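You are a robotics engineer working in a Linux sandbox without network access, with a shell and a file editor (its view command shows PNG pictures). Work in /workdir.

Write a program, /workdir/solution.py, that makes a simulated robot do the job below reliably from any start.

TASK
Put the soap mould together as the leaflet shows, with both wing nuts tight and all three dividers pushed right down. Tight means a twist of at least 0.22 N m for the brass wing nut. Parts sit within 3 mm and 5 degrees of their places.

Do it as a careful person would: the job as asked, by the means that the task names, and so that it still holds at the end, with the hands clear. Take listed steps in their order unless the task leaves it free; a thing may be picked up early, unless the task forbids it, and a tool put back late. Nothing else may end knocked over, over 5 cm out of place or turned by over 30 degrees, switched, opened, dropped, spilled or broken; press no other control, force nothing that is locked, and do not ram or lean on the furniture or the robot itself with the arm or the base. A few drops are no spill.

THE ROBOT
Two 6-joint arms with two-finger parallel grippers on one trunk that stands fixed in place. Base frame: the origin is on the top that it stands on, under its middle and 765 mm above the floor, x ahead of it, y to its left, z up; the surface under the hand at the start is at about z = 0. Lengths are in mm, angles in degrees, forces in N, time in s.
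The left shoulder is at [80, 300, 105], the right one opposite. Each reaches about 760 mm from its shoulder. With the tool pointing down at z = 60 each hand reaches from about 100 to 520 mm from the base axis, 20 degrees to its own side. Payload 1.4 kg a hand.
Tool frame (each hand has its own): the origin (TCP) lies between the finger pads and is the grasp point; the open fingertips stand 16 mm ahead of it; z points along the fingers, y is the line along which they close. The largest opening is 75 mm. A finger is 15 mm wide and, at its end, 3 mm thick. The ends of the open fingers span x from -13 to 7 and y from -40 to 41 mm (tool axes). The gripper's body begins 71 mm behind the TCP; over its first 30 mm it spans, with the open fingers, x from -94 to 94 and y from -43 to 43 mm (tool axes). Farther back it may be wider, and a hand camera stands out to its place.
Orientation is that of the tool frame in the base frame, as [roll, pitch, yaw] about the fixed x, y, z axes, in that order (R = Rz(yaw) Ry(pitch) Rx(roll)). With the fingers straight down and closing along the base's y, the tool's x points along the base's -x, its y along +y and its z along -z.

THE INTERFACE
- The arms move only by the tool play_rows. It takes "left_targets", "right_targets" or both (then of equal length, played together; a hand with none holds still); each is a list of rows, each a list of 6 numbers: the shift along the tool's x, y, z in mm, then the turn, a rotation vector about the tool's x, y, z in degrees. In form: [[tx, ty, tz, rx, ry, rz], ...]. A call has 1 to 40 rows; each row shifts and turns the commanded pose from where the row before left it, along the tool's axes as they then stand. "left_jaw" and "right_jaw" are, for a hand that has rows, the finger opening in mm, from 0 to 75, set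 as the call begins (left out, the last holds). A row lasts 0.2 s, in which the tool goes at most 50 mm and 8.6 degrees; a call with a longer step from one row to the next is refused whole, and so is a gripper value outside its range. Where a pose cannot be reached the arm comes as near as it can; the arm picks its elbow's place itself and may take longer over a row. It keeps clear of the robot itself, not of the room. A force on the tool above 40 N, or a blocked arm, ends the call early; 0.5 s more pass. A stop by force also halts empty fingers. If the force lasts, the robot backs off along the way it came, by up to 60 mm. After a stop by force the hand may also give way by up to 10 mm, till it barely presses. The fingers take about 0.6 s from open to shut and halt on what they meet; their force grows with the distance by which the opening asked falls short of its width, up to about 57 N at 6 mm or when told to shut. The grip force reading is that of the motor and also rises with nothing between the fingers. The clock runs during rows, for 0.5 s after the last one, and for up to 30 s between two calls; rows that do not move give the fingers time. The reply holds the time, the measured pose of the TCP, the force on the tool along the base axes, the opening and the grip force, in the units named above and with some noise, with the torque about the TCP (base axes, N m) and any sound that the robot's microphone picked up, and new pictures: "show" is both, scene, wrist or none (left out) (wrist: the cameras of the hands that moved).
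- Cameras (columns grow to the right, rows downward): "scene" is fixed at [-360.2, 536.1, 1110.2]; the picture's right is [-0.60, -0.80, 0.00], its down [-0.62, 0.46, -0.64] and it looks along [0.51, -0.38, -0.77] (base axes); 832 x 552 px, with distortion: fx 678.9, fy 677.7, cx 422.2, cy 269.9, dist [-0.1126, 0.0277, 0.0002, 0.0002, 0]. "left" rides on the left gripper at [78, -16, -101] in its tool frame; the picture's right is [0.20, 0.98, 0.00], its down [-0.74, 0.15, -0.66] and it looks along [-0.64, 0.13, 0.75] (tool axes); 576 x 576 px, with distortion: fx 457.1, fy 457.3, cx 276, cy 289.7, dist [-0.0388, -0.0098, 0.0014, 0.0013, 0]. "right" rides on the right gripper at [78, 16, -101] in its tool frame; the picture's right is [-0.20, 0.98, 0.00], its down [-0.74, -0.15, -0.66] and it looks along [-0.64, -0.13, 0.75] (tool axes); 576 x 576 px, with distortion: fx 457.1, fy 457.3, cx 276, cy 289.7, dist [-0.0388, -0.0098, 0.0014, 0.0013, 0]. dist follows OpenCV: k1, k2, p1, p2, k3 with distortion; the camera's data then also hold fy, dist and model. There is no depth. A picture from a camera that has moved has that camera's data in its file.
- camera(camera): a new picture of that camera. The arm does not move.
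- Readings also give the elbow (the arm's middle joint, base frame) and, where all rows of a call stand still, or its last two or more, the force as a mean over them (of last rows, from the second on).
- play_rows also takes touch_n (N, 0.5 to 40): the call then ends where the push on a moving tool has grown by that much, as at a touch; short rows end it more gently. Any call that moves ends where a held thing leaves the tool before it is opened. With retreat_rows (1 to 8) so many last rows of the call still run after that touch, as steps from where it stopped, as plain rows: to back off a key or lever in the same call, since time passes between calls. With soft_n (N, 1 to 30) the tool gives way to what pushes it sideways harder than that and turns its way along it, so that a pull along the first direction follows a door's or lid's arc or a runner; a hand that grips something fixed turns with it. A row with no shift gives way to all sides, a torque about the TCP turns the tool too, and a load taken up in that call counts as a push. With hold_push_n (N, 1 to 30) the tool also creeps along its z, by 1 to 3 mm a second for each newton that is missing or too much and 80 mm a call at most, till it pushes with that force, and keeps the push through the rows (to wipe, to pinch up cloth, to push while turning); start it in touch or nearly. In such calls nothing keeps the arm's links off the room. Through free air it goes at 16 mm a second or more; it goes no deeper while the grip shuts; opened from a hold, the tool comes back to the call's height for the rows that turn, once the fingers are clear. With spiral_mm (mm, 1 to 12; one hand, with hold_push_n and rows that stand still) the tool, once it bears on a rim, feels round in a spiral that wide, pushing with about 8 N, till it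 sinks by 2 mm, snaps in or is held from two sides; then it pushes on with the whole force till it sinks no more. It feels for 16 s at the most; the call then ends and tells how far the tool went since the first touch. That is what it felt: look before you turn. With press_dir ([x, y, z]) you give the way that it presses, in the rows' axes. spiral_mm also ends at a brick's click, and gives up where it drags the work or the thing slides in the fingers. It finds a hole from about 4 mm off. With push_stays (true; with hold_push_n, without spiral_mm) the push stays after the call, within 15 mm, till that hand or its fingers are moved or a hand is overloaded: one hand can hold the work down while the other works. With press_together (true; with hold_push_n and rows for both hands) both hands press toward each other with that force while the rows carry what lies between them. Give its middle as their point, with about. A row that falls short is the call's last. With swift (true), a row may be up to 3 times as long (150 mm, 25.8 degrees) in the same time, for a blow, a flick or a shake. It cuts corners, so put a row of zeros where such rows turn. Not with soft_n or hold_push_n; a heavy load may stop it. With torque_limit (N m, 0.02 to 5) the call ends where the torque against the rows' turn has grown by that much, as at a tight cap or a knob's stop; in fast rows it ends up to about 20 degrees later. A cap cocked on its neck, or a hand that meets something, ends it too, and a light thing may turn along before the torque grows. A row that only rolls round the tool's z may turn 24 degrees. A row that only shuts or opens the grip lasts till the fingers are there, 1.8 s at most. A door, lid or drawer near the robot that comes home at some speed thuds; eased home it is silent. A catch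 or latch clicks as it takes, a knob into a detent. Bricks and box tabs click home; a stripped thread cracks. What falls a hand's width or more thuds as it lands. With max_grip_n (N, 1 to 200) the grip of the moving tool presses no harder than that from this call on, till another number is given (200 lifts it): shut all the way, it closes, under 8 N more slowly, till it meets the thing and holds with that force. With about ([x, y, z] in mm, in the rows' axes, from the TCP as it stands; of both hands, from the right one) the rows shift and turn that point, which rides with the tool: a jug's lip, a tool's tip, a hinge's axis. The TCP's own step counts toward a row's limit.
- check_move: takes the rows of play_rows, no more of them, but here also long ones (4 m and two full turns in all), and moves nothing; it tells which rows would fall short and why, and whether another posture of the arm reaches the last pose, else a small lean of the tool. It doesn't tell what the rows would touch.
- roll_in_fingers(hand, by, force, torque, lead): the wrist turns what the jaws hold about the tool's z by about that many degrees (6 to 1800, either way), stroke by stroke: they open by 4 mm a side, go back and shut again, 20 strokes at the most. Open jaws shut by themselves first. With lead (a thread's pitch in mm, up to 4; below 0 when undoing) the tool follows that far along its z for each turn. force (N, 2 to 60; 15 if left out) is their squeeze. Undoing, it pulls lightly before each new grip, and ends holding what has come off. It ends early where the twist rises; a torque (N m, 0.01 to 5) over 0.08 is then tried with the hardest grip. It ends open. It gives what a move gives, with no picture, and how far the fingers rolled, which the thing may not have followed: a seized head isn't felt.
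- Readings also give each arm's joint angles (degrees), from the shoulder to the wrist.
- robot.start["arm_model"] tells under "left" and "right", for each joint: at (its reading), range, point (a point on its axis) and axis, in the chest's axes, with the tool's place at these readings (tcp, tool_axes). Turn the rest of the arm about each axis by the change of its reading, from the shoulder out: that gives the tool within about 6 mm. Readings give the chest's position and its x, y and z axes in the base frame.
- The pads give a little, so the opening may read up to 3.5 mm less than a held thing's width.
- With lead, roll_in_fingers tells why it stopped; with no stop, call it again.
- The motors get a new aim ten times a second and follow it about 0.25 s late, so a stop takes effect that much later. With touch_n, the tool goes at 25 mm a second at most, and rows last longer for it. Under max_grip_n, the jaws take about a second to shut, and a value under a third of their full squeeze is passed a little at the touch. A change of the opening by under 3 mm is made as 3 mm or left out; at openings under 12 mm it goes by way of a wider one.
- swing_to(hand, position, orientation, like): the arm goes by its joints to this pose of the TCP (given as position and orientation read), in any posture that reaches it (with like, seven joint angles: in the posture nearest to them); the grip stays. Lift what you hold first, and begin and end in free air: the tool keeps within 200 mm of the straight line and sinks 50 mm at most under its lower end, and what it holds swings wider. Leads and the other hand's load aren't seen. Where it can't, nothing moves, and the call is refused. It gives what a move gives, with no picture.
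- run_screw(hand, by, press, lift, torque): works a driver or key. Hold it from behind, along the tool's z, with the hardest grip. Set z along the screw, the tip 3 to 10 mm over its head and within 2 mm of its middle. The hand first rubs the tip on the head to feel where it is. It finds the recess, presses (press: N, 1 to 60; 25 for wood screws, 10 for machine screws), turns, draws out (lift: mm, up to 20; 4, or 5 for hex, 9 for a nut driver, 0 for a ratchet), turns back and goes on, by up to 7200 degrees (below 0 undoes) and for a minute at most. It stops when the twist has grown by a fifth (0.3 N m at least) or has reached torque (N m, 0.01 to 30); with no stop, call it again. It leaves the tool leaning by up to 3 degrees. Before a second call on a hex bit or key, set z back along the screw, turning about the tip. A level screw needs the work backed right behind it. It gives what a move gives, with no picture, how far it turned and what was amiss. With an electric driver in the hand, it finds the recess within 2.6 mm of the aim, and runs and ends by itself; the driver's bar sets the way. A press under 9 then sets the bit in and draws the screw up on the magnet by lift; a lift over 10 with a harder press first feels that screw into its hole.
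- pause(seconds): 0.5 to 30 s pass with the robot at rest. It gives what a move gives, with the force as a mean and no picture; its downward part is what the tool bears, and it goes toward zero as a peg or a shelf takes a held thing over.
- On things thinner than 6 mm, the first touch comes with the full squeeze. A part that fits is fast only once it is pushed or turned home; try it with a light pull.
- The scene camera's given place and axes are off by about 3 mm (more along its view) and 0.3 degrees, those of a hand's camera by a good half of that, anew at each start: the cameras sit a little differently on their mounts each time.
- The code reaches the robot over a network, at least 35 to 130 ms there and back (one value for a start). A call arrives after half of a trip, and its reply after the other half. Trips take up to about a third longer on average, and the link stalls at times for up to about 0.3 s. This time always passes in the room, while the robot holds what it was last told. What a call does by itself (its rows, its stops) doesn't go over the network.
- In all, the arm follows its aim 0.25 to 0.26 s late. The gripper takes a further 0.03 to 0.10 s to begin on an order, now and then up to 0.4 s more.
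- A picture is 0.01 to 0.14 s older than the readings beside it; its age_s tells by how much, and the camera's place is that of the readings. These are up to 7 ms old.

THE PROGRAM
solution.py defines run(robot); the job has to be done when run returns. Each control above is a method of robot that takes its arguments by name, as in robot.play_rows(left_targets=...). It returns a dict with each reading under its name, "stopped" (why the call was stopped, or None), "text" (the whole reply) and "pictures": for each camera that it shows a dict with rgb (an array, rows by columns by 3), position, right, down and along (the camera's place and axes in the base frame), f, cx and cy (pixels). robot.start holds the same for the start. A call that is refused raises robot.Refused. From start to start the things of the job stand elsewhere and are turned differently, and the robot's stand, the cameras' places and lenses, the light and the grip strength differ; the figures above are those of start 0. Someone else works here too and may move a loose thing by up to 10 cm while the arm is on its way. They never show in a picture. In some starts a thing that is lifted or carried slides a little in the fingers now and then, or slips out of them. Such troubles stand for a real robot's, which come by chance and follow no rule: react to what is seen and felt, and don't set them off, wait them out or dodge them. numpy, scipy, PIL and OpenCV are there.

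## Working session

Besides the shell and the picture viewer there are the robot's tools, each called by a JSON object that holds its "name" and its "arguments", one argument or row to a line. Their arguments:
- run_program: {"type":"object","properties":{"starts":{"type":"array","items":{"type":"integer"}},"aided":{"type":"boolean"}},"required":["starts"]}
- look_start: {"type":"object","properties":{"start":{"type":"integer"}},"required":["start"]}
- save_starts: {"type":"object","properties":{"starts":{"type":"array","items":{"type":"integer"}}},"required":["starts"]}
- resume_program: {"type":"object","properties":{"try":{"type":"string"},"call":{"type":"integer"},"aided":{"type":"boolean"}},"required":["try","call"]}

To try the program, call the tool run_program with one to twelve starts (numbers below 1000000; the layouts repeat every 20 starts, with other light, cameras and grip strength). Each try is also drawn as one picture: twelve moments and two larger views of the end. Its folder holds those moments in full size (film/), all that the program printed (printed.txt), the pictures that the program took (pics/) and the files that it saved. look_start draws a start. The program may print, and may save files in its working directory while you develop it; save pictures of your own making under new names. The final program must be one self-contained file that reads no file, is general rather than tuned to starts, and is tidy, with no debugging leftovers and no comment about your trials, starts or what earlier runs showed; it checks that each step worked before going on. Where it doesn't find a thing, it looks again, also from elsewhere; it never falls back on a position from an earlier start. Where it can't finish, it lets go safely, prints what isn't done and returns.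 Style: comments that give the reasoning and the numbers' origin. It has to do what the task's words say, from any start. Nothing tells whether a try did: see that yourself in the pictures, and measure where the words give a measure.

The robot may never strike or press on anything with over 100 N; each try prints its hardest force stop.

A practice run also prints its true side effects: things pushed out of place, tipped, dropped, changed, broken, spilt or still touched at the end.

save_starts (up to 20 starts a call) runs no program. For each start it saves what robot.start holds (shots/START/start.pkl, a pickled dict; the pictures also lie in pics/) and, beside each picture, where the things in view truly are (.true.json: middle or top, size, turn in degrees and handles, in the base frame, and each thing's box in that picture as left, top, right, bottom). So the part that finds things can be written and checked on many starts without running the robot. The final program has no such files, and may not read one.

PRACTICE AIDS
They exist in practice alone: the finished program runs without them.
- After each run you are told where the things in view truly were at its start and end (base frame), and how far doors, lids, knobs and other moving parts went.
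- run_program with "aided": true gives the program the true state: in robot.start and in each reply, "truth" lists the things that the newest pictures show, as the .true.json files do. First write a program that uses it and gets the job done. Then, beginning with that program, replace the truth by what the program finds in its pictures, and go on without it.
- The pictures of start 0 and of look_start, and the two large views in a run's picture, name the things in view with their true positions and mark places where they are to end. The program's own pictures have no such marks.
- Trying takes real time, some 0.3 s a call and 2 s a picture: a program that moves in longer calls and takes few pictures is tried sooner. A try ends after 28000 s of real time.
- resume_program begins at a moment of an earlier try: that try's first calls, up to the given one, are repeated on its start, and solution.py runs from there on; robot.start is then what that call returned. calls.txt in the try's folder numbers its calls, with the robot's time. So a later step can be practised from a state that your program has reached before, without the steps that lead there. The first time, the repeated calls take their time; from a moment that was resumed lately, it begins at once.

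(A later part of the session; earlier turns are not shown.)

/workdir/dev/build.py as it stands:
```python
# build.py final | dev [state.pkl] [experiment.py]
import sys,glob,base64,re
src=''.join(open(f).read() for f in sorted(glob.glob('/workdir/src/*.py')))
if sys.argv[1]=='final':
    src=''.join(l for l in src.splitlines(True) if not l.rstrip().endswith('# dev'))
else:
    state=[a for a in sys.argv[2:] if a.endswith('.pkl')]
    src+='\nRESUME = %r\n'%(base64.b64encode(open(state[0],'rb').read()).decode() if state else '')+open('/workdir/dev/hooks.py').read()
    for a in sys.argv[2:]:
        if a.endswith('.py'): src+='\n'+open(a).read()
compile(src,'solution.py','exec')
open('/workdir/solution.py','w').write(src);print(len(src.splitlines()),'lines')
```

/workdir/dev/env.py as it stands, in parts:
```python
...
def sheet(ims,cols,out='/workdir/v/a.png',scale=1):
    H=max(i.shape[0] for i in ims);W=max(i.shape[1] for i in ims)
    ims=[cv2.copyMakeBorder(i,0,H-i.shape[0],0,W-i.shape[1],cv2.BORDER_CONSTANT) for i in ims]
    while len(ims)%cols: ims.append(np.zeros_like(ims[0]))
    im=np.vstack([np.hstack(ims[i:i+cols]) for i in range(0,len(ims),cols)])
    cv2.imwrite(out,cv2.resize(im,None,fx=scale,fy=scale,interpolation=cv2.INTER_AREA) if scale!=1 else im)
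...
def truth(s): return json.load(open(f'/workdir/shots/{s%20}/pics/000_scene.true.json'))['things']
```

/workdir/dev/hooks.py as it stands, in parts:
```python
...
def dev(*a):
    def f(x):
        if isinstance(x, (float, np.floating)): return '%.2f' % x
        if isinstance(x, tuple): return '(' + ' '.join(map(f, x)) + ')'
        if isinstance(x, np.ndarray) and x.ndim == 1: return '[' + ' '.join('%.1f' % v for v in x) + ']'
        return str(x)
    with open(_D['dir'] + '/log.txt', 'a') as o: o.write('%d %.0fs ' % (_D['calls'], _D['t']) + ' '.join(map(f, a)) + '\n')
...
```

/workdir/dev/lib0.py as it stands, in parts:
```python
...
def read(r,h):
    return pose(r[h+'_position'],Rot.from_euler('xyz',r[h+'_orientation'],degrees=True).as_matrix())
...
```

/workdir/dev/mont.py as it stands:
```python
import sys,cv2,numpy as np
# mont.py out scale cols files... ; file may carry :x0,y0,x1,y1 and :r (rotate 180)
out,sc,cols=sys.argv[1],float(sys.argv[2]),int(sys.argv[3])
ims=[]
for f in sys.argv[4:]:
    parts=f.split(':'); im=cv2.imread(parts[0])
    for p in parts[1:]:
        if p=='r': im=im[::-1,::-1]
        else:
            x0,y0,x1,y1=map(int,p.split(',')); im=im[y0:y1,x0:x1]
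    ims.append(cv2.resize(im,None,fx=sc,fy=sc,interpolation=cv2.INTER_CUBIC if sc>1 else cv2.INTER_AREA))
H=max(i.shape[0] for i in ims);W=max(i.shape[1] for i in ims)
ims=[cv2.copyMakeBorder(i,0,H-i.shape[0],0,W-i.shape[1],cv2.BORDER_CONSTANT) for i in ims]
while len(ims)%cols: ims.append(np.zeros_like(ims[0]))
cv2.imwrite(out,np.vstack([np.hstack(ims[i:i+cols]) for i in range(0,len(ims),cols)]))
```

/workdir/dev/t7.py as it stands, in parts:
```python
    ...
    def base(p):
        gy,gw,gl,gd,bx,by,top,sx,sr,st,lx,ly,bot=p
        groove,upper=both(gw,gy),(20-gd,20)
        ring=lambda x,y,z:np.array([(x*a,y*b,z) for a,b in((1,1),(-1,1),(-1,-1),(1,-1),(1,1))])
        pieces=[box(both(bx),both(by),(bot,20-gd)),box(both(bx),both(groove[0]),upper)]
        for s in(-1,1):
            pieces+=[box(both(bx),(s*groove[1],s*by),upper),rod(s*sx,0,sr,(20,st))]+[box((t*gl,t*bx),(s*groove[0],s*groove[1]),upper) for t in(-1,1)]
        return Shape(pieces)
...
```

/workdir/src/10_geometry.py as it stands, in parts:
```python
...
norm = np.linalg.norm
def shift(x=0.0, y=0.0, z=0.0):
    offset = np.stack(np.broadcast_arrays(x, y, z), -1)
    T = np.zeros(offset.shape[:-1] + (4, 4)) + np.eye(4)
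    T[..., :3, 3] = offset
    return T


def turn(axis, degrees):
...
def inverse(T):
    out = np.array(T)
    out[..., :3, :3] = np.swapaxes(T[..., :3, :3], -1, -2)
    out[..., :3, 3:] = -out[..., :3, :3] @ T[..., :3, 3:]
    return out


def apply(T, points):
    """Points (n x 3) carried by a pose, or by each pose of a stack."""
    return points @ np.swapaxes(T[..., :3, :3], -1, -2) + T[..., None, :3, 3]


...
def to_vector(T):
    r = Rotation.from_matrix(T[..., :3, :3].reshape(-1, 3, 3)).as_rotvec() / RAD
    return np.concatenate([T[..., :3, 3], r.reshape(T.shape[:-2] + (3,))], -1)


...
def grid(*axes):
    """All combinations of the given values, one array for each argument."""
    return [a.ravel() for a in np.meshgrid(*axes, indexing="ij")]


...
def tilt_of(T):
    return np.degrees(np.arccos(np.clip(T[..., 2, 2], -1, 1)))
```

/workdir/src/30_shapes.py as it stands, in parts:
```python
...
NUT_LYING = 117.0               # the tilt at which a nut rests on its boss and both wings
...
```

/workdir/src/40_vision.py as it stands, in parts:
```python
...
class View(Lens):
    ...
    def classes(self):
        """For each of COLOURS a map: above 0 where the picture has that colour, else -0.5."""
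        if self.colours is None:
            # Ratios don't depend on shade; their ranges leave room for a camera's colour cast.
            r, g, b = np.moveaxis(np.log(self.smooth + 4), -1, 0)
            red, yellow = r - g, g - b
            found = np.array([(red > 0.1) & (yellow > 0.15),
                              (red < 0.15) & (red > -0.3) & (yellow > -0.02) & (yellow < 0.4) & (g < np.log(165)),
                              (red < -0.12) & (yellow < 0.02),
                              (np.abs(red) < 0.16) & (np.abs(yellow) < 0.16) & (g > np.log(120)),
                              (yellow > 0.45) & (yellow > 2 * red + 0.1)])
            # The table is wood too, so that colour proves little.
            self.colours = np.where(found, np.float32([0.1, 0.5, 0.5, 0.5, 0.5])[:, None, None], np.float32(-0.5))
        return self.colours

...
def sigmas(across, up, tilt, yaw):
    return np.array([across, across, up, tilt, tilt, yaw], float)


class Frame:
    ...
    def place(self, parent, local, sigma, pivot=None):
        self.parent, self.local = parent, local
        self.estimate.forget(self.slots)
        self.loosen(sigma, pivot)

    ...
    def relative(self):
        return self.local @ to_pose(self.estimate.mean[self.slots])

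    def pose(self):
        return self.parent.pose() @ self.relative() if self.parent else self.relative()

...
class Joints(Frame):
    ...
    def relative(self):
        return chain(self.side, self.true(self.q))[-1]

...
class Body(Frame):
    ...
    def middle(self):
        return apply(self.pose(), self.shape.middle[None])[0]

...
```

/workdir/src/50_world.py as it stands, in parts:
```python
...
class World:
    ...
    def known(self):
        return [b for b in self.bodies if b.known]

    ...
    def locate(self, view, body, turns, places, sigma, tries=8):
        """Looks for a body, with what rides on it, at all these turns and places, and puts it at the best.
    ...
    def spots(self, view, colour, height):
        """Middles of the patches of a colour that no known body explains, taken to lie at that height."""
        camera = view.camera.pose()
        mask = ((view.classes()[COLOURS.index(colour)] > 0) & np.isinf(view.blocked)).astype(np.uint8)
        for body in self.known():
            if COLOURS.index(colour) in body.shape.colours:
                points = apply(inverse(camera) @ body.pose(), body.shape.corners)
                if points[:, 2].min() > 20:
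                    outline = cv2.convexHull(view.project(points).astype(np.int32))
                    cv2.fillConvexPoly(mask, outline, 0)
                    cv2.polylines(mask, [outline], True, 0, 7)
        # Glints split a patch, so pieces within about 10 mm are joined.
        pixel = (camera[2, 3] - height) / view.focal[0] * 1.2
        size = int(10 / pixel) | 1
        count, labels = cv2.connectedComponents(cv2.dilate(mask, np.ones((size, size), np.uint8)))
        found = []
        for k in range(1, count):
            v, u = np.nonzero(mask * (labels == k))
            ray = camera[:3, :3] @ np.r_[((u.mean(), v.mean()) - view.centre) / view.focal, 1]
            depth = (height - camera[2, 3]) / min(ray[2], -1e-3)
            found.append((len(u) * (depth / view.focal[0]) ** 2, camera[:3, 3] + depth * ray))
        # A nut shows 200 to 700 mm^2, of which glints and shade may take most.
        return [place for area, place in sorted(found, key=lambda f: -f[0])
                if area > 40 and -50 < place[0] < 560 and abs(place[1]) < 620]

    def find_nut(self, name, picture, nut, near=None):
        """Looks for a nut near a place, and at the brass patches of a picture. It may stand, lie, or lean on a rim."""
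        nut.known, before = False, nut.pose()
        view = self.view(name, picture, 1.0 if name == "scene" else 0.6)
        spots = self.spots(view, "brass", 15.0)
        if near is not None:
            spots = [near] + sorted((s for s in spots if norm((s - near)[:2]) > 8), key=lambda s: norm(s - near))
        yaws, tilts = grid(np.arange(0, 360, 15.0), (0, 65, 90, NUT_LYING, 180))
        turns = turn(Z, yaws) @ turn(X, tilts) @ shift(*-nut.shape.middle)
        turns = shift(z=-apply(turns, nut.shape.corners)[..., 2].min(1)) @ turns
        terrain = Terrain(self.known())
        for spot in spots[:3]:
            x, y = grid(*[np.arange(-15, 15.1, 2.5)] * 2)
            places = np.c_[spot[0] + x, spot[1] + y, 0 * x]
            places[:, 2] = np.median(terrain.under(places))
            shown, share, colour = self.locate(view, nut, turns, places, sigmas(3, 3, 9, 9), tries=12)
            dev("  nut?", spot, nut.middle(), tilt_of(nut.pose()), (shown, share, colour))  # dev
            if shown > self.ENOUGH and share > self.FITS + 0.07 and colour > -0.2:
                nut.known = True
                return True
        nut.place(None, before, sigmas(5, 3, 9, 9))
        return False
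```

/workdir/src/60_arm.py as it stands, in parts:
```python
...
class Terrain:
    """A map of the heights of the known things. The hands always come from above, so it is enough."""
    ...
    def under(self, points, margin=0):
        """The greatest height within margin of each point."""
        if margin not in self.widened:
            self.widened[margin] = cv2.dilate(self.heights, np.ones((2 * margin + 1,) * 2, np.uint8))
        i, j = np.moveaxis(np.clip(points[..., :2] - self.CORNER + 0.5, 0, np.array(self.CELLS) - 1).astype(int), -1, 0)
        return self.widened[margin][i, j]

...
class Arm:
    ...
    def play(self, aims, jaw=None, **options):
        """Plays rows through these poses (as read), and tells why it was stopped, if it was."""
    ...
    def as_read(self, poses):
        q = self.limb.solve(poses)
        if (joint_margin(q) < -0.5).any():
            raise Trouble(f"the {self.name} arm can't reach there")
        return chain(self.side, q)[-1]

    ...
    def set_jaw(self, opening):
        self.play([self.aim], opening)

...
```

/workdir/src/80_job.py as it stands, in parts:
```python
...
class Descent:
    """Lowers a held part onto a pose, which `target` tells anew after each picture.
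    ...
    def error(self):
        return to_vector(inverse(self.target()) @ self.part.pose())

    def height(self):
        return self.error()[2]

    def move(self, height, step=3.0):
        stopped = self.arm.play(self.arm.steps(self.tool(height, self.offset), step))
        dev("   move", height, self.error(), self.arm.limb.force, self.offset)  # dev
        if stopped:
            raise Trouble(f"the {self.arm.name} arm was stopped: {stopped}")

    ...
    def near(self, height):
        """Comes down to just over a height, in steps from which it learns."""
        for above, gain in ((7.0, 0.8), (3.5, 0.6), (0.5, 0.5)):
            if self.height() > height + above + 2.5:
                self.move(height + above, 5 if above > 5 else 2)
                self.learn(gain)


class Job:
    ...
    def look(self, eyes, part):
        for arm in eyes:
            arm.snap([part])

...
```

View /workdir/v/a.png

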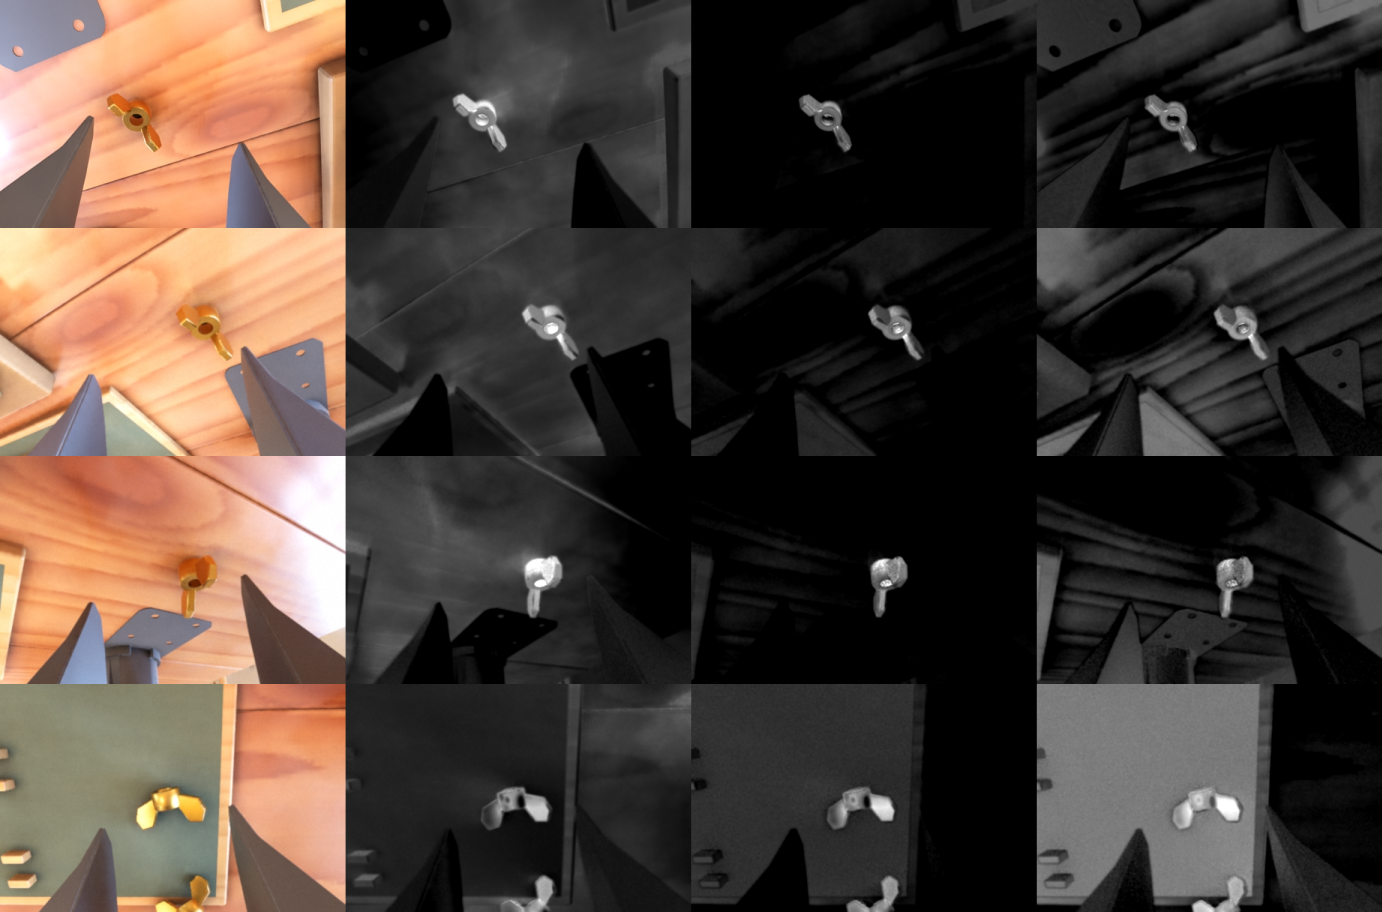

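```bash
cd /workdir && ls shots | head -50 | tr '\n' ' '; cat > dev/c2.py <<'E'
exec(open('/workdir/dev/env.py').read())
ims=[]
for s in range(20):
    rgb=cv2.imread(f'/workdir/shots/{s}/pics/000_scene.png')[...,::-1]
    sm=cv2.GaussianBlur(rgb.astype(np.float32),(0,0),.8)
    r,g,b=np.moveaxis(np.log(sm+4),-1,0); red,yel=r-g,g-b
    t=truth(s); nb=[x['box'] for x in t if x['name']=='brass wing nut' and 'box' in x]
    m=(yel>.45)&(yel-red>.33); old=(yel>.45)&(yel>2*red+.1)
    inside=np.zeros_like(m)
    for x0,y0,x1,y1 in nb: inside[y0:y1+1,x0:x1+1]=1
    b=np.array([x['box'] for x in t if 'box' in x]);x0,y0=np.maximum(b[:,:2].min(0)-5,0);x1,y1=b[:,2:].max(0)+5
    roi=np.zeros_like(m); roi[y0:y1,x0:x1]=1
    print(s,[(int(m[y0:y1+1,x0:x1+1].sum()),int(old[y0:y1+1,x0:x1+1].sum())) for x0,y0,x1,y1 in nb],'false',(m&~inside&roi).sum(),(old&~inside&roi).sum(),'median y-r',np.median((yel-red)[roi]).round(2))
    im=rgb[...,::-1].copy()//2; im[m]=(0,255,255); c=im[y0:y1,x0:x1];k=min(380/c.shape[1],290/c.shape[0]);ims.append(cv2.resize(c,None,fx=k,fy=k,interpolation=cv2.INTER_AREA))
sheet(ims,5,scale=.8)
E
python3 dev/c2.py
```

```text
0 1 10 11 12 13 14 15 16 17 18 19 2 3 4 5 6 7 8 9 0 [(26, 5), (87, 46)] false 2 2 median y-r -0.03
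1 [(16, 19), (7, 7)] false 420 379 median y-r -0.06
2 [(20, 10), (24, 9)] false 0 0 median y-r -0.05
3 [(19, 2), (25, 16)] false 0 0 median y-r -0.06
4 [(184, 155), (197, 151)] false 6 0 median y-r -0.02
5 [(89, 29), (94, 88)] false 0 0 median y-r -0.03
6 [(205, 151), (327, 305)] false 5 2 median y-r -0.04
7 [(36, 40)] false 11 11 median y-r -0.04
8 [(83, 76)] false 1 2 median y-r -0.05
9 [(269, 223), (280, 287)] false 2 2 median y-r -0.07
10 [(176, 59), (266, 242)] false 2 5 median y-r -0.05
11 [(81, 49), (104, 81)] false 0 0 median y-r -0.04
12 [(0, 0)] false 0 0 median y-r -0.01
13 [(289, 309), (354, 346)] false 0 0 median y-r -0.06
14 [(44, 51)] false 10 10 median y-r -0.04
15 [(269, 229), (301, 288)] false 1 1 median y-r -0.08
16 [(47, 16), (40, 15)] false 0 0 median y-r -0.1
17 [(0, 0), (0, 0)] false 854 862 median y-r -0.11
18 [(85, 32), (369, 374)] false 1 0 median y-r -0.03
19 [(0, 0)] false 0 0 median y-r -0.03
```

View /workdir/v/a.png

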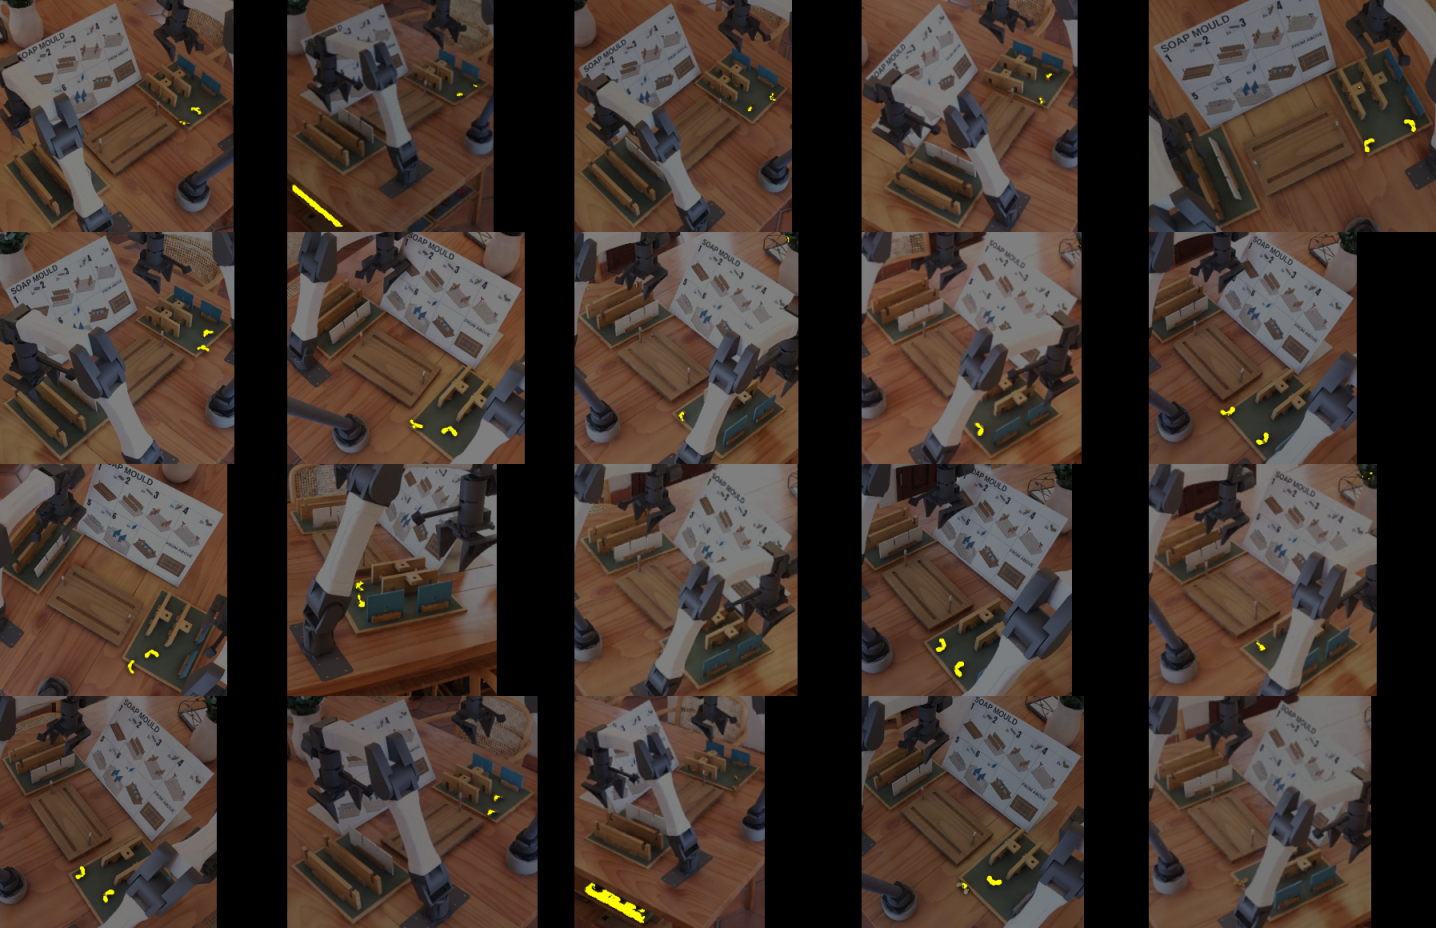

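```bash
cd /workdir && python3 - <<'E'
import re
p='src/40_vision.py'; s=open(p).read()
s=s.replace("(yellow > 0.45) & (yellow > 2 * red + 0.1)])","(yellow > 0.45) & (yellow > red + 0.33)])")
open(p,'w').write(s)
p='src/50_world.py'; s=open(p).read()
s=s.replace("if area > 40 and -50 < place[0] < 560","if 40 < area < 1600 and -50 < place[0] < 560")
old=s[s.index("        if near is not None:\n            spots = [near]"):]
new='''        if near is not None:
            spots.sort(key=lambda s: norm(s - near))
            spots = spots[:2] + [near] * (not spots or norm(spots[0] - near) > 12)
        yaws, tilts = grid(np.arange(0, 360, 15.0), (0, 65, 90, NUT_LYING, 180))
        turns = turn(Z, yaws) @ turn(X, tilts) @ shift(*-nut.shape.middle)
        turns = shift(z=-apply(turns, nut.shape.corners)[..., 2].min(1)) @ turns
        terrain = Terrain(self.known())
        for spot in spots[:3]:
            x, y = grid(*[np.arange(-15, 15.1, 2.5)] * 2)
            places = np.c_[spot[0] + x, spot[1] + y, 0 * x]
            places[:, 2] = np.median(terrain.under(places))
            shown, share, colour = self.locate(view, nut, turns, places, sigmas(3, 3, 9, 9), tries=12)
            dev("  nut?", spot, nut.middle(), tilt_of(nut.pose()), (shown, share, colour))  # dev
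            if shown > self.ENOUGH and share > self.FITS + 0.07 and colour > -0.2:
                nut.known = True
                return True
        nut.place(None, before, sigmas(5, 3, 9, 9))
        return False
'''
s=s.replace(old,new)
open(p,'w').write(s)
E
python3 dev/build.py dev runs/007_start0/state_253_end.pkl
```

```text
1921 lines
```

{"name": "resume_program", "arguments": {
  "try": "007_start0",
  "call": 253,
  "aided": true
}}

```text
start 0: the program ran to its end; ended at 461 s after 24 calls; force stops 0; side effects: none; picture: runs/011_start0/film.png
truly, at the start (base frame, mm): soap mould base middle [294.0, 11.0, 46.0], turned -87.0 degrees; soap mould side middle [306.0, 361.0, 38.0], turned 3.0 degrees; soap mould end middle [375.0, -204.0, 36.0], turned -87.0 degrees; short soap divider middle [282.0, -349.0, 42.0], turned 3.0 degrees; soap mould side middle [310.0, 292.0, 38.0], turned 3.0 degrees; soap mould end middle [378.0, -274.0, 36.0], turned -87.0 degrees; short soap divider middle [407.0, -342.0, 42.0], turned 3.0 degrees; long soap divider middle [313.0, 222.0, 42.0], turned 3.0 degrees; brass wing nut middle [224.0, -171.0, 16.0], turned 41.0 degrees; brass wing nut middle [235.0, -241.0, 17.0], turned -167.0 degrees; right soap mould parts board middle [338.0, -268.0, 12.0], turned -87.0 degrees; left soap mould parts board middle [309.0, 292.0, 12.0], turned -87.0 degrees; soap mould leaflet middle [564.0, 24.0, 133.0], turned -86.0 degrees
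truly, at the end (base frame, mm): soap mould base middle [294.0, 11.0, 46.0], turned -87.0 degrees; soap mould side middle [243.0, 8.0, 46.0], turned -87.0 degrees; soap mould end middle [288.0, 123.0, 48.0], turned 93.0 degrees; short soap divider middle [282.0, -349.0, 42.0], turned 3.0 degrees; soap mould side middle [345.0, 14.0, 46.0], turned -87.0 degrees; soap mould end middle [299.0, -101.0, 48.0], turned -87.0 degrees; short soap divider middle [407.0, -342.0, 42.0], turned 3.0 degrees; long soap divider middle [313.0, 222.0, 42.0], turned 3.0 degrees; brass wing nut middle [223.0, -171.0, 16.0], turned 41.0 degrees; brass wing nut middle [228.0, -232.0, 20.0], turned 67.0 degrees; right soap mould parts board middle [338.0, -268.0, 12.0], turned -87.0 degrees; left soap mould parts board middle [309.0, 292.0, 12.0], turned -87.0 degrees; soap mould leaflet middle [564.0, 24.0, 133.0], turned -86.0 degrees
e
    self.fit(kind, seats)
    ~~~~~~~~^^^^^^^^^^^^^
  File "solution.py", line 1795, in fit
    self.set_down(arm, carry.place)
    ~~~~~~~~~~~~~^^^^^^^^^^^^^^^^^^
  File "solution.py", line 1781, in set_down
    self.inspect_nut(part)
    ~~~~~~~~~~~~~~~~^^^^^^
  File "solution.py", line 1657, in inspect_nut
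    if self.world.find_nut(arm.name, arm.picture, nut, place):
       ~~~~~~~~~~~~~~~~~~~^^^^^^^^^^^^^^^^^^^^^^^^^^^^^^^^^^^
  File "solution.py", line 1013, in find_nut
    spots = spots[:2] + [near] * (not spots or norm(spots[0] - near) > 12)
                        ~~~~~~~^~~~~~~~~~~~~~~~~~~~~~~~~~~~~~~~~~~~~~~~~~~
TypeError: can't multiply sequence by non-int of type 'numpy.bool'
```

```bash
cd /workdir && sed -i 's/\[near\] \* (not spots or norm(spots\[0\] - near) > 12)/[near] * bool(not spots or norm(spots[0] - near) > 12)/' src/50_world.py && cat runs/011_start0/log.txt | head -20 && python3 dev/build.py dev runs/007_start0/state_253_end.pkl
```

```text
253 0s carry nut right 20.62 False [0.0 12.1 18.6 82.3 82.3 -59.8] [230.0 -230.0 11.6 18.1 10.5 59.4]
257 432s     see right 1.5/0.61 ba:21/0.62 ri:54/0.61 *nu:54/0.65 nu:44/0.73
259 434s     see right 0.4/0.02 ba:10/0.41 ri:29/0.73 *nu:57/0.64 nu:57/0.63
261 438s gripped [0.4 -1.3 -0.2 0.2 0.1 0.2] 44.10
263 439s     see right 0.1/0.15 ba:23/0.56 ri:45/0.62 *nu:55/0.69 nu:53/0.77
263 439s held 17.61 False [0.3 12.2 18.8 81.1 82.3 -60.6] [230.0 -230.0 11.6 18.1 10.5 59.4]
266 448s     see right 0.5/0.31 ri:163/0.46 sh:28/0.81 sh:13/0.72 *nu:55/0.62 nu:31/0.47
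268 452s lower 1.70 [-0.7 0.1 0.8]
269 453s lower -0.71 [-1.6 4.3 3.8]
270 454s lower -0.88 [-0.8 0.7 6.9]
277 461s     see right 0.6/0.34 ri:130/0.58 sh:13/0.63 nu:41/0.69
277 461s Traceback (most recent call last):
  File "solution.py", line 1916, in run
    else: job.run()
          ~~~~~~~^^
  File "solution.py", line 1836, in run
    self.assemble()
    ~~~~~~~~~~~~~^^
  File "solution.py", line 1829, in assemble
    self.fit(kind, seats)
1921 lines
```

{"name": "resume_program", "arguments": {
  "try": "007_start0",
  "call": 253,
  "aided": true
}}

```text
start 0: the program ran to its end; ended at 526 s after 70 calls; force stops 0; side effects: mould nut is still touched; picture: runs/012_start0/film.png
truly, at the start (base frame, mm): soap mould base middle [294.0, 11.0, 46.0], turned -87.0 degrees; soap mould side middle [306.0, 361.0, 38.0], turned 3.0 degrees; soap mould end middle [375.0, -204.0, 36.0], turned -87.0 degrees; short soap divider middle [282.0, -349.0, 42.0], turned 3.0 degrees; soap mould side middle [310.0, 292.0, 38.0], turned 3.0 degrees; soap mould end middle [378.0, -274.0, 36.0], turned -87.0 degrees; short soap divider middle [407.0, -342.0, 42.0], turned 3.0 degrees; long soap divider middle [313.0, 222.0, 42.0], turned 3.0 degrees; brass wing nut middle [224.0, -171.0, 16.0], turned 41.0 degrees; brass wing nut middle [235.0, -241.0, 17.0], turned -167.0 degrees; right soap mould parts board middle [338.0, -268.0, 12.0], turned -87.0 degrees; left soap mould parts board middle [309.0, 292.0, 12.0], turned -87.0 degrees; soap mould leaflet middle [564.0, 24.0, 133.0], turned -86.0 degrees
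truly, at the end (base frame, mm): soap mould base middle [293.0, 12.0, 46.0], turned -87.0 degrees; soap mould side middle [243.0, 9.0, 46.0], turned -87.0 degrees; soap mould end middle [288.0, 124.0, 48.0], turned 93.0 degrees; short soap divider middle [282.0, -349.0, 42.0], turned 3.0 degrees; soap mould side middle [345.0, 14.0, 46.0], turned -87.0 degrees; soap mould end middle [299.0, -100.0, 48.0], turned -87.0 degrees; short soap divider middle [406.0, -342.0, 42.0], turned 3.0 degrees; long soap divider middle [313.0, 222.0, 42.0], turned 3.0 degrees; brass wing nut middle [223.0, -171.0, 16.0], turned 41.0 degrees; brass wing nut middle [299.0, -110.0, 104.0], turned 13.0 degrees; right soap mould parts board middle [337.0, -268.0, 12.0], turned -87.0 degrees; soap mould leaflet middle [564.0, 24.0, 133.0], turned -86.0 degrees; left soap mould parts board middle [309.0, 292.0, 12.0], turned -87.0 degrees
Traceback (most recent call last):
  File "solution.py", line 1916, in run
    else: job.run()
          ~~~~~~~^^
  File "solution.py", line 1836, in run
    self.assemble()
    ~~~~~~~~~~~~~^^
  File "solution.py", line 1829, in assemble
    self.fit(kind, seats)
    ~~~~~~~~^^^^^^^^^^^^^
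  File "solution.py", line 1797, in fit
    self.screw_on(arm, carry.seat)
    ~~~~~~~~~~~~~^^^^^^^^^^^^^^^^^
  File "solution.py", line 1823, in screw_on
    raise Trouble("todo")
<run_path>.Trouble: todo
```

```bash
cd /workdir && cat runs/012_start0/log.txt
```

```text
253 0s carry nut right 20.62 False [0.0 12.1 18.6 82.3 82.3 -59.8] [230.0 -230.0 11.6 18.1 10.5 59.4]
257 432s     see right 1.4/0.32 ba:21/0.62 ri:57/0.61 *nu:55/0.68 nu:44/0.70
259 434s     see right 0.5/0.03 ri:28/0.73 *nu:59/0.64 nu:58/0.62
263 439s gripped [0.6 -0.7 -0.7 0.3 0.5 -0.2] 44.10
265 441s     see right 0.3/0.10 ba:23/0.59 ri:46/0.57 *nu:50/0.65 nu:53/0.74
265 441s held 18.14 False [0.4 12.6 18.7 78.5 86.0 -62.5] [110.0 150.0 4.3 21.2 25.2 97.6]
268 448s     see right 2.1/0.44 ba:27/0.56 le:106/0.65 si:10/0.78 si:8/0.78 en:15/0.69 lo:31/0.51 *nu:50/0.58
270 452s lower 1.82 [0.2 -1.0 1.5]
271 453s lower -1.38 [-1.7 4.7 4.8]
282 470s     see left 0.8/0.22 ba:20/0.79 le:8/0.74
282 470s   nut? [103.1 153.4 15.0] [102.6 147.8 10.9] 2.04 (37.07 0.70 -0.01)
282 470s     see left 0.1/0.03 ba:20/0.79 le:8/0.73 *nu:61/0.70
282 470s   set down [-1.1 4.7 -8.2 -6.5 -39.6 -162.7] 2.04
282 470s CHECKPOINT nut real 89s
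282 470s carry nut right 1.79 True [-0.0 -2.2 22.4 -122.0 122.0 10.7] [305.8 -110.9 75.5 0.0 0.0 13.0]
289 487s     see right 0.5/0.13 ba:23/0.59 le:68/0.72 lo:19/0.61 *nu:67/0.68
291 489s     see right 0.9/0.05 ba:16/0.54 le:43/0.68 lo:9/0.92 *nu:73/0.69
293 492s gripped [-0.3 -0.3 0.1 0.3 -0.1 -0.2] 44.40
295 494s     see right 0.2/0.10 ba:17/0.57 le:82/0.63 lo:21/0.61 *nu:60/0.70
295 494s held 0.45 True [-0.0 -1.4 22.8 -122.7 121.7 10.5] [305.8 -110.9 75.5 0.0 0.0 13.0]
298 499s     see right 1.4/0.25 ba:73/0.51 le:10/0.53 si:28/0.66 si:44/0.70 en:55/0.73 en:52/0.66 lo:27/0.67 *nu:60/0.63
304 504s     see left 0.8/0.10 ba:17/0.54 ri:118/0.54 si:23/0.68 si:22/0.83 en:77/0.73 sh:30/0.82 sh:14/0.77 *nu:23/0.68 nu:33/0.64
304 504s hover [-0.7 -3.4 32.7 -0.4 0.0 -0.3] in hand [3.4 0.1 21.3 122.4 -121.7 -10.7]
304 504s CHECKPOINT nuthover real 146s
305 506s    move 24.00 [-0.0 0.4 24.5 -0.0 0.0 0.1] [0.9 -0.4 1.7] [0.0 0.0 0.0 0.0 0.0 0.0]
306 507s    move 20.50 [-0.4 0.5 20.0 -0.0 0.0 0.2] [0.9 1.0 2.0] [0.0 -0.3 0.0 0.0 -0.0 -0.1]
307 507s     see right 0.1/0.07 ba:65/0.54 le:9/0.40 si:27/0.69 si:42/0.69 en:55/0.73 en:51/0.63 lo:18/0.05 *nu:59/0.61
308 507s     see left 0.7/0.12 ba:17/0.56 ri:108/0.53 si:23/0.68 si:22/0.69 en:77/0.70 sh:30/0.82 sh:14/0.77 *nu:22/0.62 nu:33/0.65
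308 507s near [0.5 -0.9 20.0 0.1 -0.1 -0.3]
309 510s    move 13 [-0.2 -0.0 11.6 0.2 -0.0 -0.2] [2.6 1.9 1.5] [0.3 -0.6 0.0 0.0 -0.0 -0.2]
310 511s    move 11 [-0.5 0.5 10.3 0.1 -0.0 -0.1] [1.4 -0.4 1.1] [0.3 -0.6 0.0 0.0 -0.0 -0.2]
311 511s     see right 0.1/0.05 ba:62/0.55 si:27/0.71 si:42/0.70 en:54/0.74 en:53/0.62 *nu:59/0.58
312 511s     see left 0.2/0.05 ba:13/0.55 ri:98/0.54 si:23/0.74 si:22/0.82 en:76/0.72 sh:30/0.82 sh:12/0.75 *nu:23/0.73 nu:33/0.66
312 511s on [-0.4 0.6 10.4 0.1 -0.0 -0.0]
312 511s CHECKPOINT nuton real 165s
313 514s    move 11 [0.1 -0.4 10.5 -0.1 -0.3 0.6] [2.9 3.0 0.7] [0.3 -0.6 0.0 0.0 -0.0 -0.2]
313 514s [-0.1 0.0 0.0]
314 516s    move 11 [-0.2 -0.7 10.4 0.1 -0.2 0.5] [1.3 1.4 0.9] [0.3 -0.6 0.0 0.0 -0.0 -0.2]
314 516s [-0.0 0.1 0.1]
315 518s    move 11 [-0.3 -1.4 10.6 0.2 -0.3 0.8] [4.1 2.0 1.0] [0.3 -0.6 0.0 0.0 -0.0 -0.2]
315 518s [-0.1 0.0 0.0]
316 519s    move 11 [0.2 -0.9 10.1 0.1 -0.0 0.7] [2.2 1.9 0.1] [0.3 -0.6 0.0 0.0 -0.0 -0.2]
316 519s [0.0 -0.0 0.0]
317 521s    move 11 [0.4 -1.3 10.2 0.2 -0.1 0.2] [0.4 0.1 -1.2] [0.3 -0.6 0.0 0.0 -0.0 -0.2]
317 521s [0.0 -0.0 0.1]
318 523s    move 11 [0.9 -1.6 10.1 0.0 -0.2 0.5] [-2.2 -2.0 -3.0] [0.3 -0.6 0.0 0.0 -0.0 -0.2]
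318 523s [-0.0 -0.1 0.1]
319 523s     see right 1.1/0.14 ri:129/0.59 si:17/0.62 si:20/0.67 en:74/0.76 sh:21/0.76 sh:18/0.81 *nu:59/0.62 nu:40/0.61
320 523s     see left 0.0/0.03 ba:13/0.47 ri:98/0.55 si:23/0.74 si:22/0.82 en:76/0.72 sh:30/0.82 sh:15/0.79 *nu:23/0.76 nu:33/0.65
320 523s turned [-0.1 -1.4 9.9 0.3 -0.3 0.6]
321 525s    move 20 [0.8 -2.2 17.4 0.3 -0.3 0.5] [1.0 -0.6 -2.7] [0.3 -0.6 0.0 0.0 -0.0 -0.2]
322 525s     see right 0.3/0.09 ri:131/0.59 si:17/0.61 si:20/0.66 en:77/0.75 sh:21/0.74 sh:18/0.80 *nu:59/0.64 nu:41/0.62
323 525s     see left 0.1/0.01 ba:14/0.47 ri:103/0.55 si:23/0.69 si:22/0.80 en:77/0.72 sh:29/0.81 sh:16/0.77 *nu:23/0.67 nu:34/0.65
323 525s pulled [0.4 -1.9 17.1 0.4 -0.2 0.4]
323 525s Traceback (most recent call last):
  File "solution.py", line 1916, in run
    else: job.run()
          ~~~~~~~^^
  File "solution.py", line 1836, in run
    self.assemble()
    ~~~~~~~~~~~~~^^
  File "solution.py", line 1829, in assemble
    self.fit(kind, seats)
    ~~~~~~~~^^^^^^^^^^^^^
  File "solution.py", line 1797, in fit
    self.screw_on(arm, carry.seat)
    ~~~~~~~~~~~~~^^^^^^^^^^^^^^^^^
  File "solution.py", line 1823, in screw_on
    raise Trouble("todo")
<run_path>.Trouble: todo

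323 525s END real 202s
```

```bash
cd /workdir && ls runs/012_start0/ && tail -25 runs/012_start0/calls.txt | cut -c1-150 && python3 dev/mont.py v/a.png 0.8 3 runs/012_start0/o0308_left.jpg runs/012_start0/o0312_left.jpg runs/012_start0/o0323_left.jpg runs/012_start0/o0307_right.jpg runs/012_start0/o0311_right.jpg runs/012_start0/o0322_right.jpg
```

```text
calls.txt
film
film.png
log.txt
o0257_right.jpg
o0259_right.jpg
o0265_right.jpg
o0268_right.jpg
o0282_left.jpg
o0289_right.jpg
o0291_right.jpg
o0295_right.jpg
o0298_right.jpg
o0304_left.jpg
o0307_right.jpg
o0308_left.jpg
o0311_right.jpg
o0312_left.jpg
o0319_right.jpg
o0320_left.jpg
o0322_right.jpg
o0323_left.jpg
pics
printed.txt
replies.pkl
solution.py
state_282_nut.pkl
state_304_nuthover.pkl
state_312_nuton.pkl
299 499.8 s check_move
300 499.9 s check_move
301 500.0 s check_move
302 500.1 s check_move
303 504.4 s play_rows
304 504.5 s camera
305 506.1 s play_rows
306 507.1 s play_rows
307 507.2 s camera
308 508.1 s camera
309 510.2 s play_rows
310 511.3 s play_rows
311 511.4 s camera
312 511.9 s camera
313 514.2 s play_rows
314 516.1 s play_rows
315 517.7 s play_rows
316 519.3 s play_rows
317 521.0 s play_rows
318 522.6 s play_rows
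319 522.7 s camera
320 523.2 s camera
321 525.0 s play_rows
322 525.1 s camera
323 525.5 s camera
```

View /workdir/v/a.png

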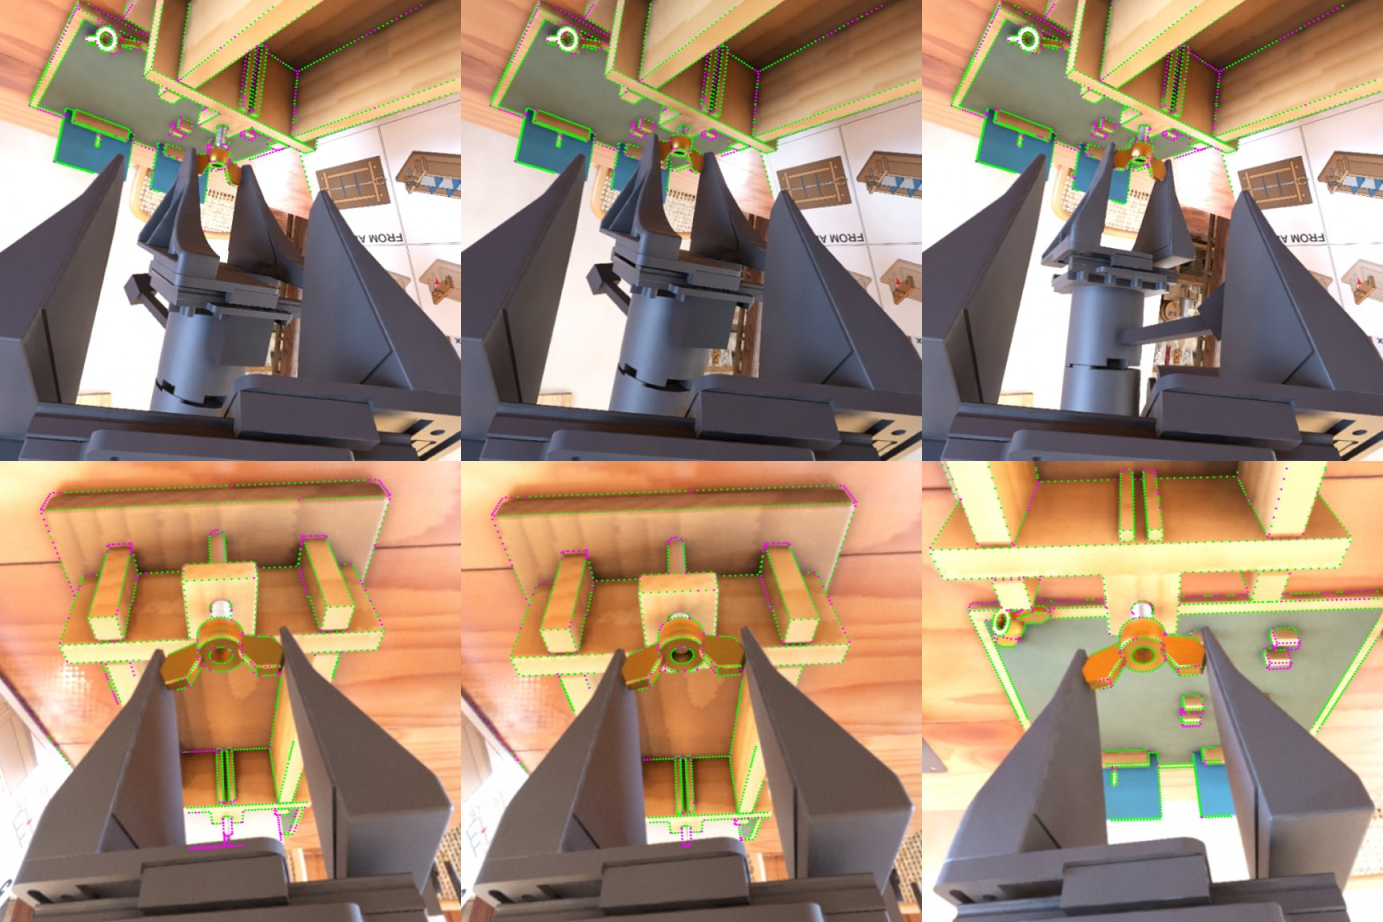

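```bash
cd /workdir && cat > dev/x3.py <<'E'
def experiment(job, arm, seat):
    part, world = arm.load, job.world
    eyes = [arm, arm.other]
    d = Descent(arm, lambda: world.base.pose() @ seat)
    d.near(17)
    for h in (13, 11, 9, 7, 5, 3, 1, -1, -3):
        d.move(h, 1.5)
        if d.height() > h + 3: break
    job.look(eyes[1:], part)
    dev("on", d.error())
    h0 = d.height()
    ang = 0
    for stroke in range(4):
        for a in range(45, 181, 45):
            d.target = lambda: world.base.pose() @ seat @ turn(Z, -a)
            d.move(d.height() - 3)
            dev('torque', arm.limb.torque * 100)
        job.look(eyes[1:], part)
        dev("turned", d.error())
        if stroke in (0, 3):
            d.move(d.height() + 5)
            dev("pulled", d.error())
            d.move(d.height() - 2)
        rel = part.relative()
        part.place(world.base, inverse(world.base.pose()) @ part.pose(), sigmas(.7, 1, 1, 3))
        arm.load = None
        top = arm.pose()
        arm.set_jaw(60)
        job.look(eyes[1:], part)
        dev("released", to_vector(inverse(seat) @ part.relative()))
        centre = shift(*part.pose()[:3, 3])
        back = [centre @ turn(Z, a) @ inverse(centre) @ top for a in np.linspace(0, 180, 27)[1:]]
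        arm.play(arm.as_read(np.array(back)))
        arm.set_jaw(0)
        dev("regrip", arm.limb.opening)
        part.place(arm.limb.tool, rel, sigmas(1, 1, 1, 1))
        arm.load = part
        d.target = lambda: world.base.pose() @ seat
        job.look(eyes[:1], part)
        dev("now", d.error())
E
python3 dev/build.py dev runs/012_start0/state_304_nuthover.pkl dev/x3.py
```

```text
1962 lines
```

{"name": "resume_program", "arguments": {
  "try": "012_start0",
  "call": 304,
  "aided": true
}}

```text
start 0: the program ran to its end; ended at 596 s after 54 calls; force stops 0; side effects: mould nut is still touched; picture: runs/013_start0/film.png
truly, at the start (base frame, mm): soap mould base middle [294.0, 11.0, 46.0], turned -87.0 degrees; soap mould side middle [306.0, 361.0, 38.0], turned 3.0 degrees; soap mould end middle [375.0, -204.0, 36.0], turned -87.0 degrees; short soap divider middle [282.0, -349.0, 42.0], turned 3.0 degrees; soap mould side middle [310.0, 292.0, 38.0], turned 3.0 degrees; soap mould end middle [378.0, -274.0, 36.0], turned -87.0 degrees; short soap divider middle [407.0, -342.0, 42.0], turned 3.0 degrees; long soap divider middle [313.0, 222.0, 42.0], turned 3.0 degrees; brass wing nut middle [224.0, -171.0, 16.0], turned 41.0 degrees; brass wing nut middle [235.0, -241.0, 17.0], turned -167.0 degrees; right soap mould parts board middle [338.0, -268.0, 12.0], turned -87.0 degrees; left soap mould parts board middle [309.0, 292.0, 12.0], turned -87.0 degrees; soap mould leaflet middle [564.0, 24.0, 133.0], turned -86.0 degrees
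truly, at the end (base frame, mm): soap mould base middle [294.0, 10.0, 46.0], turned -87.0 degrees; soap mould side middle [243.0, 8.0, 46.0], turned -87.0 degrees; soap mould end middle [288.0, 123.0, 48.0], turned 93.0 degrees; short soap divider middle [282.0, -349.0, 42.0], turned 3.0 degrees; soap mould side middle [345.0, 13.0, 46.0], turned -87.0 degrees; soap mould end middle [299.0, -101.0, 48.0], turned -87.0 degrees; short soap divider middle [406.0, -342.0, 42.0], turned 3.0 degrees; long soap divider middle [313.0, 222.0, 42.0], turned 3.0 degrees; brass wing nut middle [223.0, -171.0, 16.0], turned 41.0 degrees; brass wing nut middle [300.0, -111.0, 92.0], turned -168.0 degrees; right soap mould parts board middle [337.0, -268.0, 12.0], turned -87.0 degrees; soap mould leaflet middle [564.0, 24.0, 133.0], turned -86.0 degrees; left soap mould parts board middle [309.0, 292.0, 12.0], turned -87.0 degrees
```

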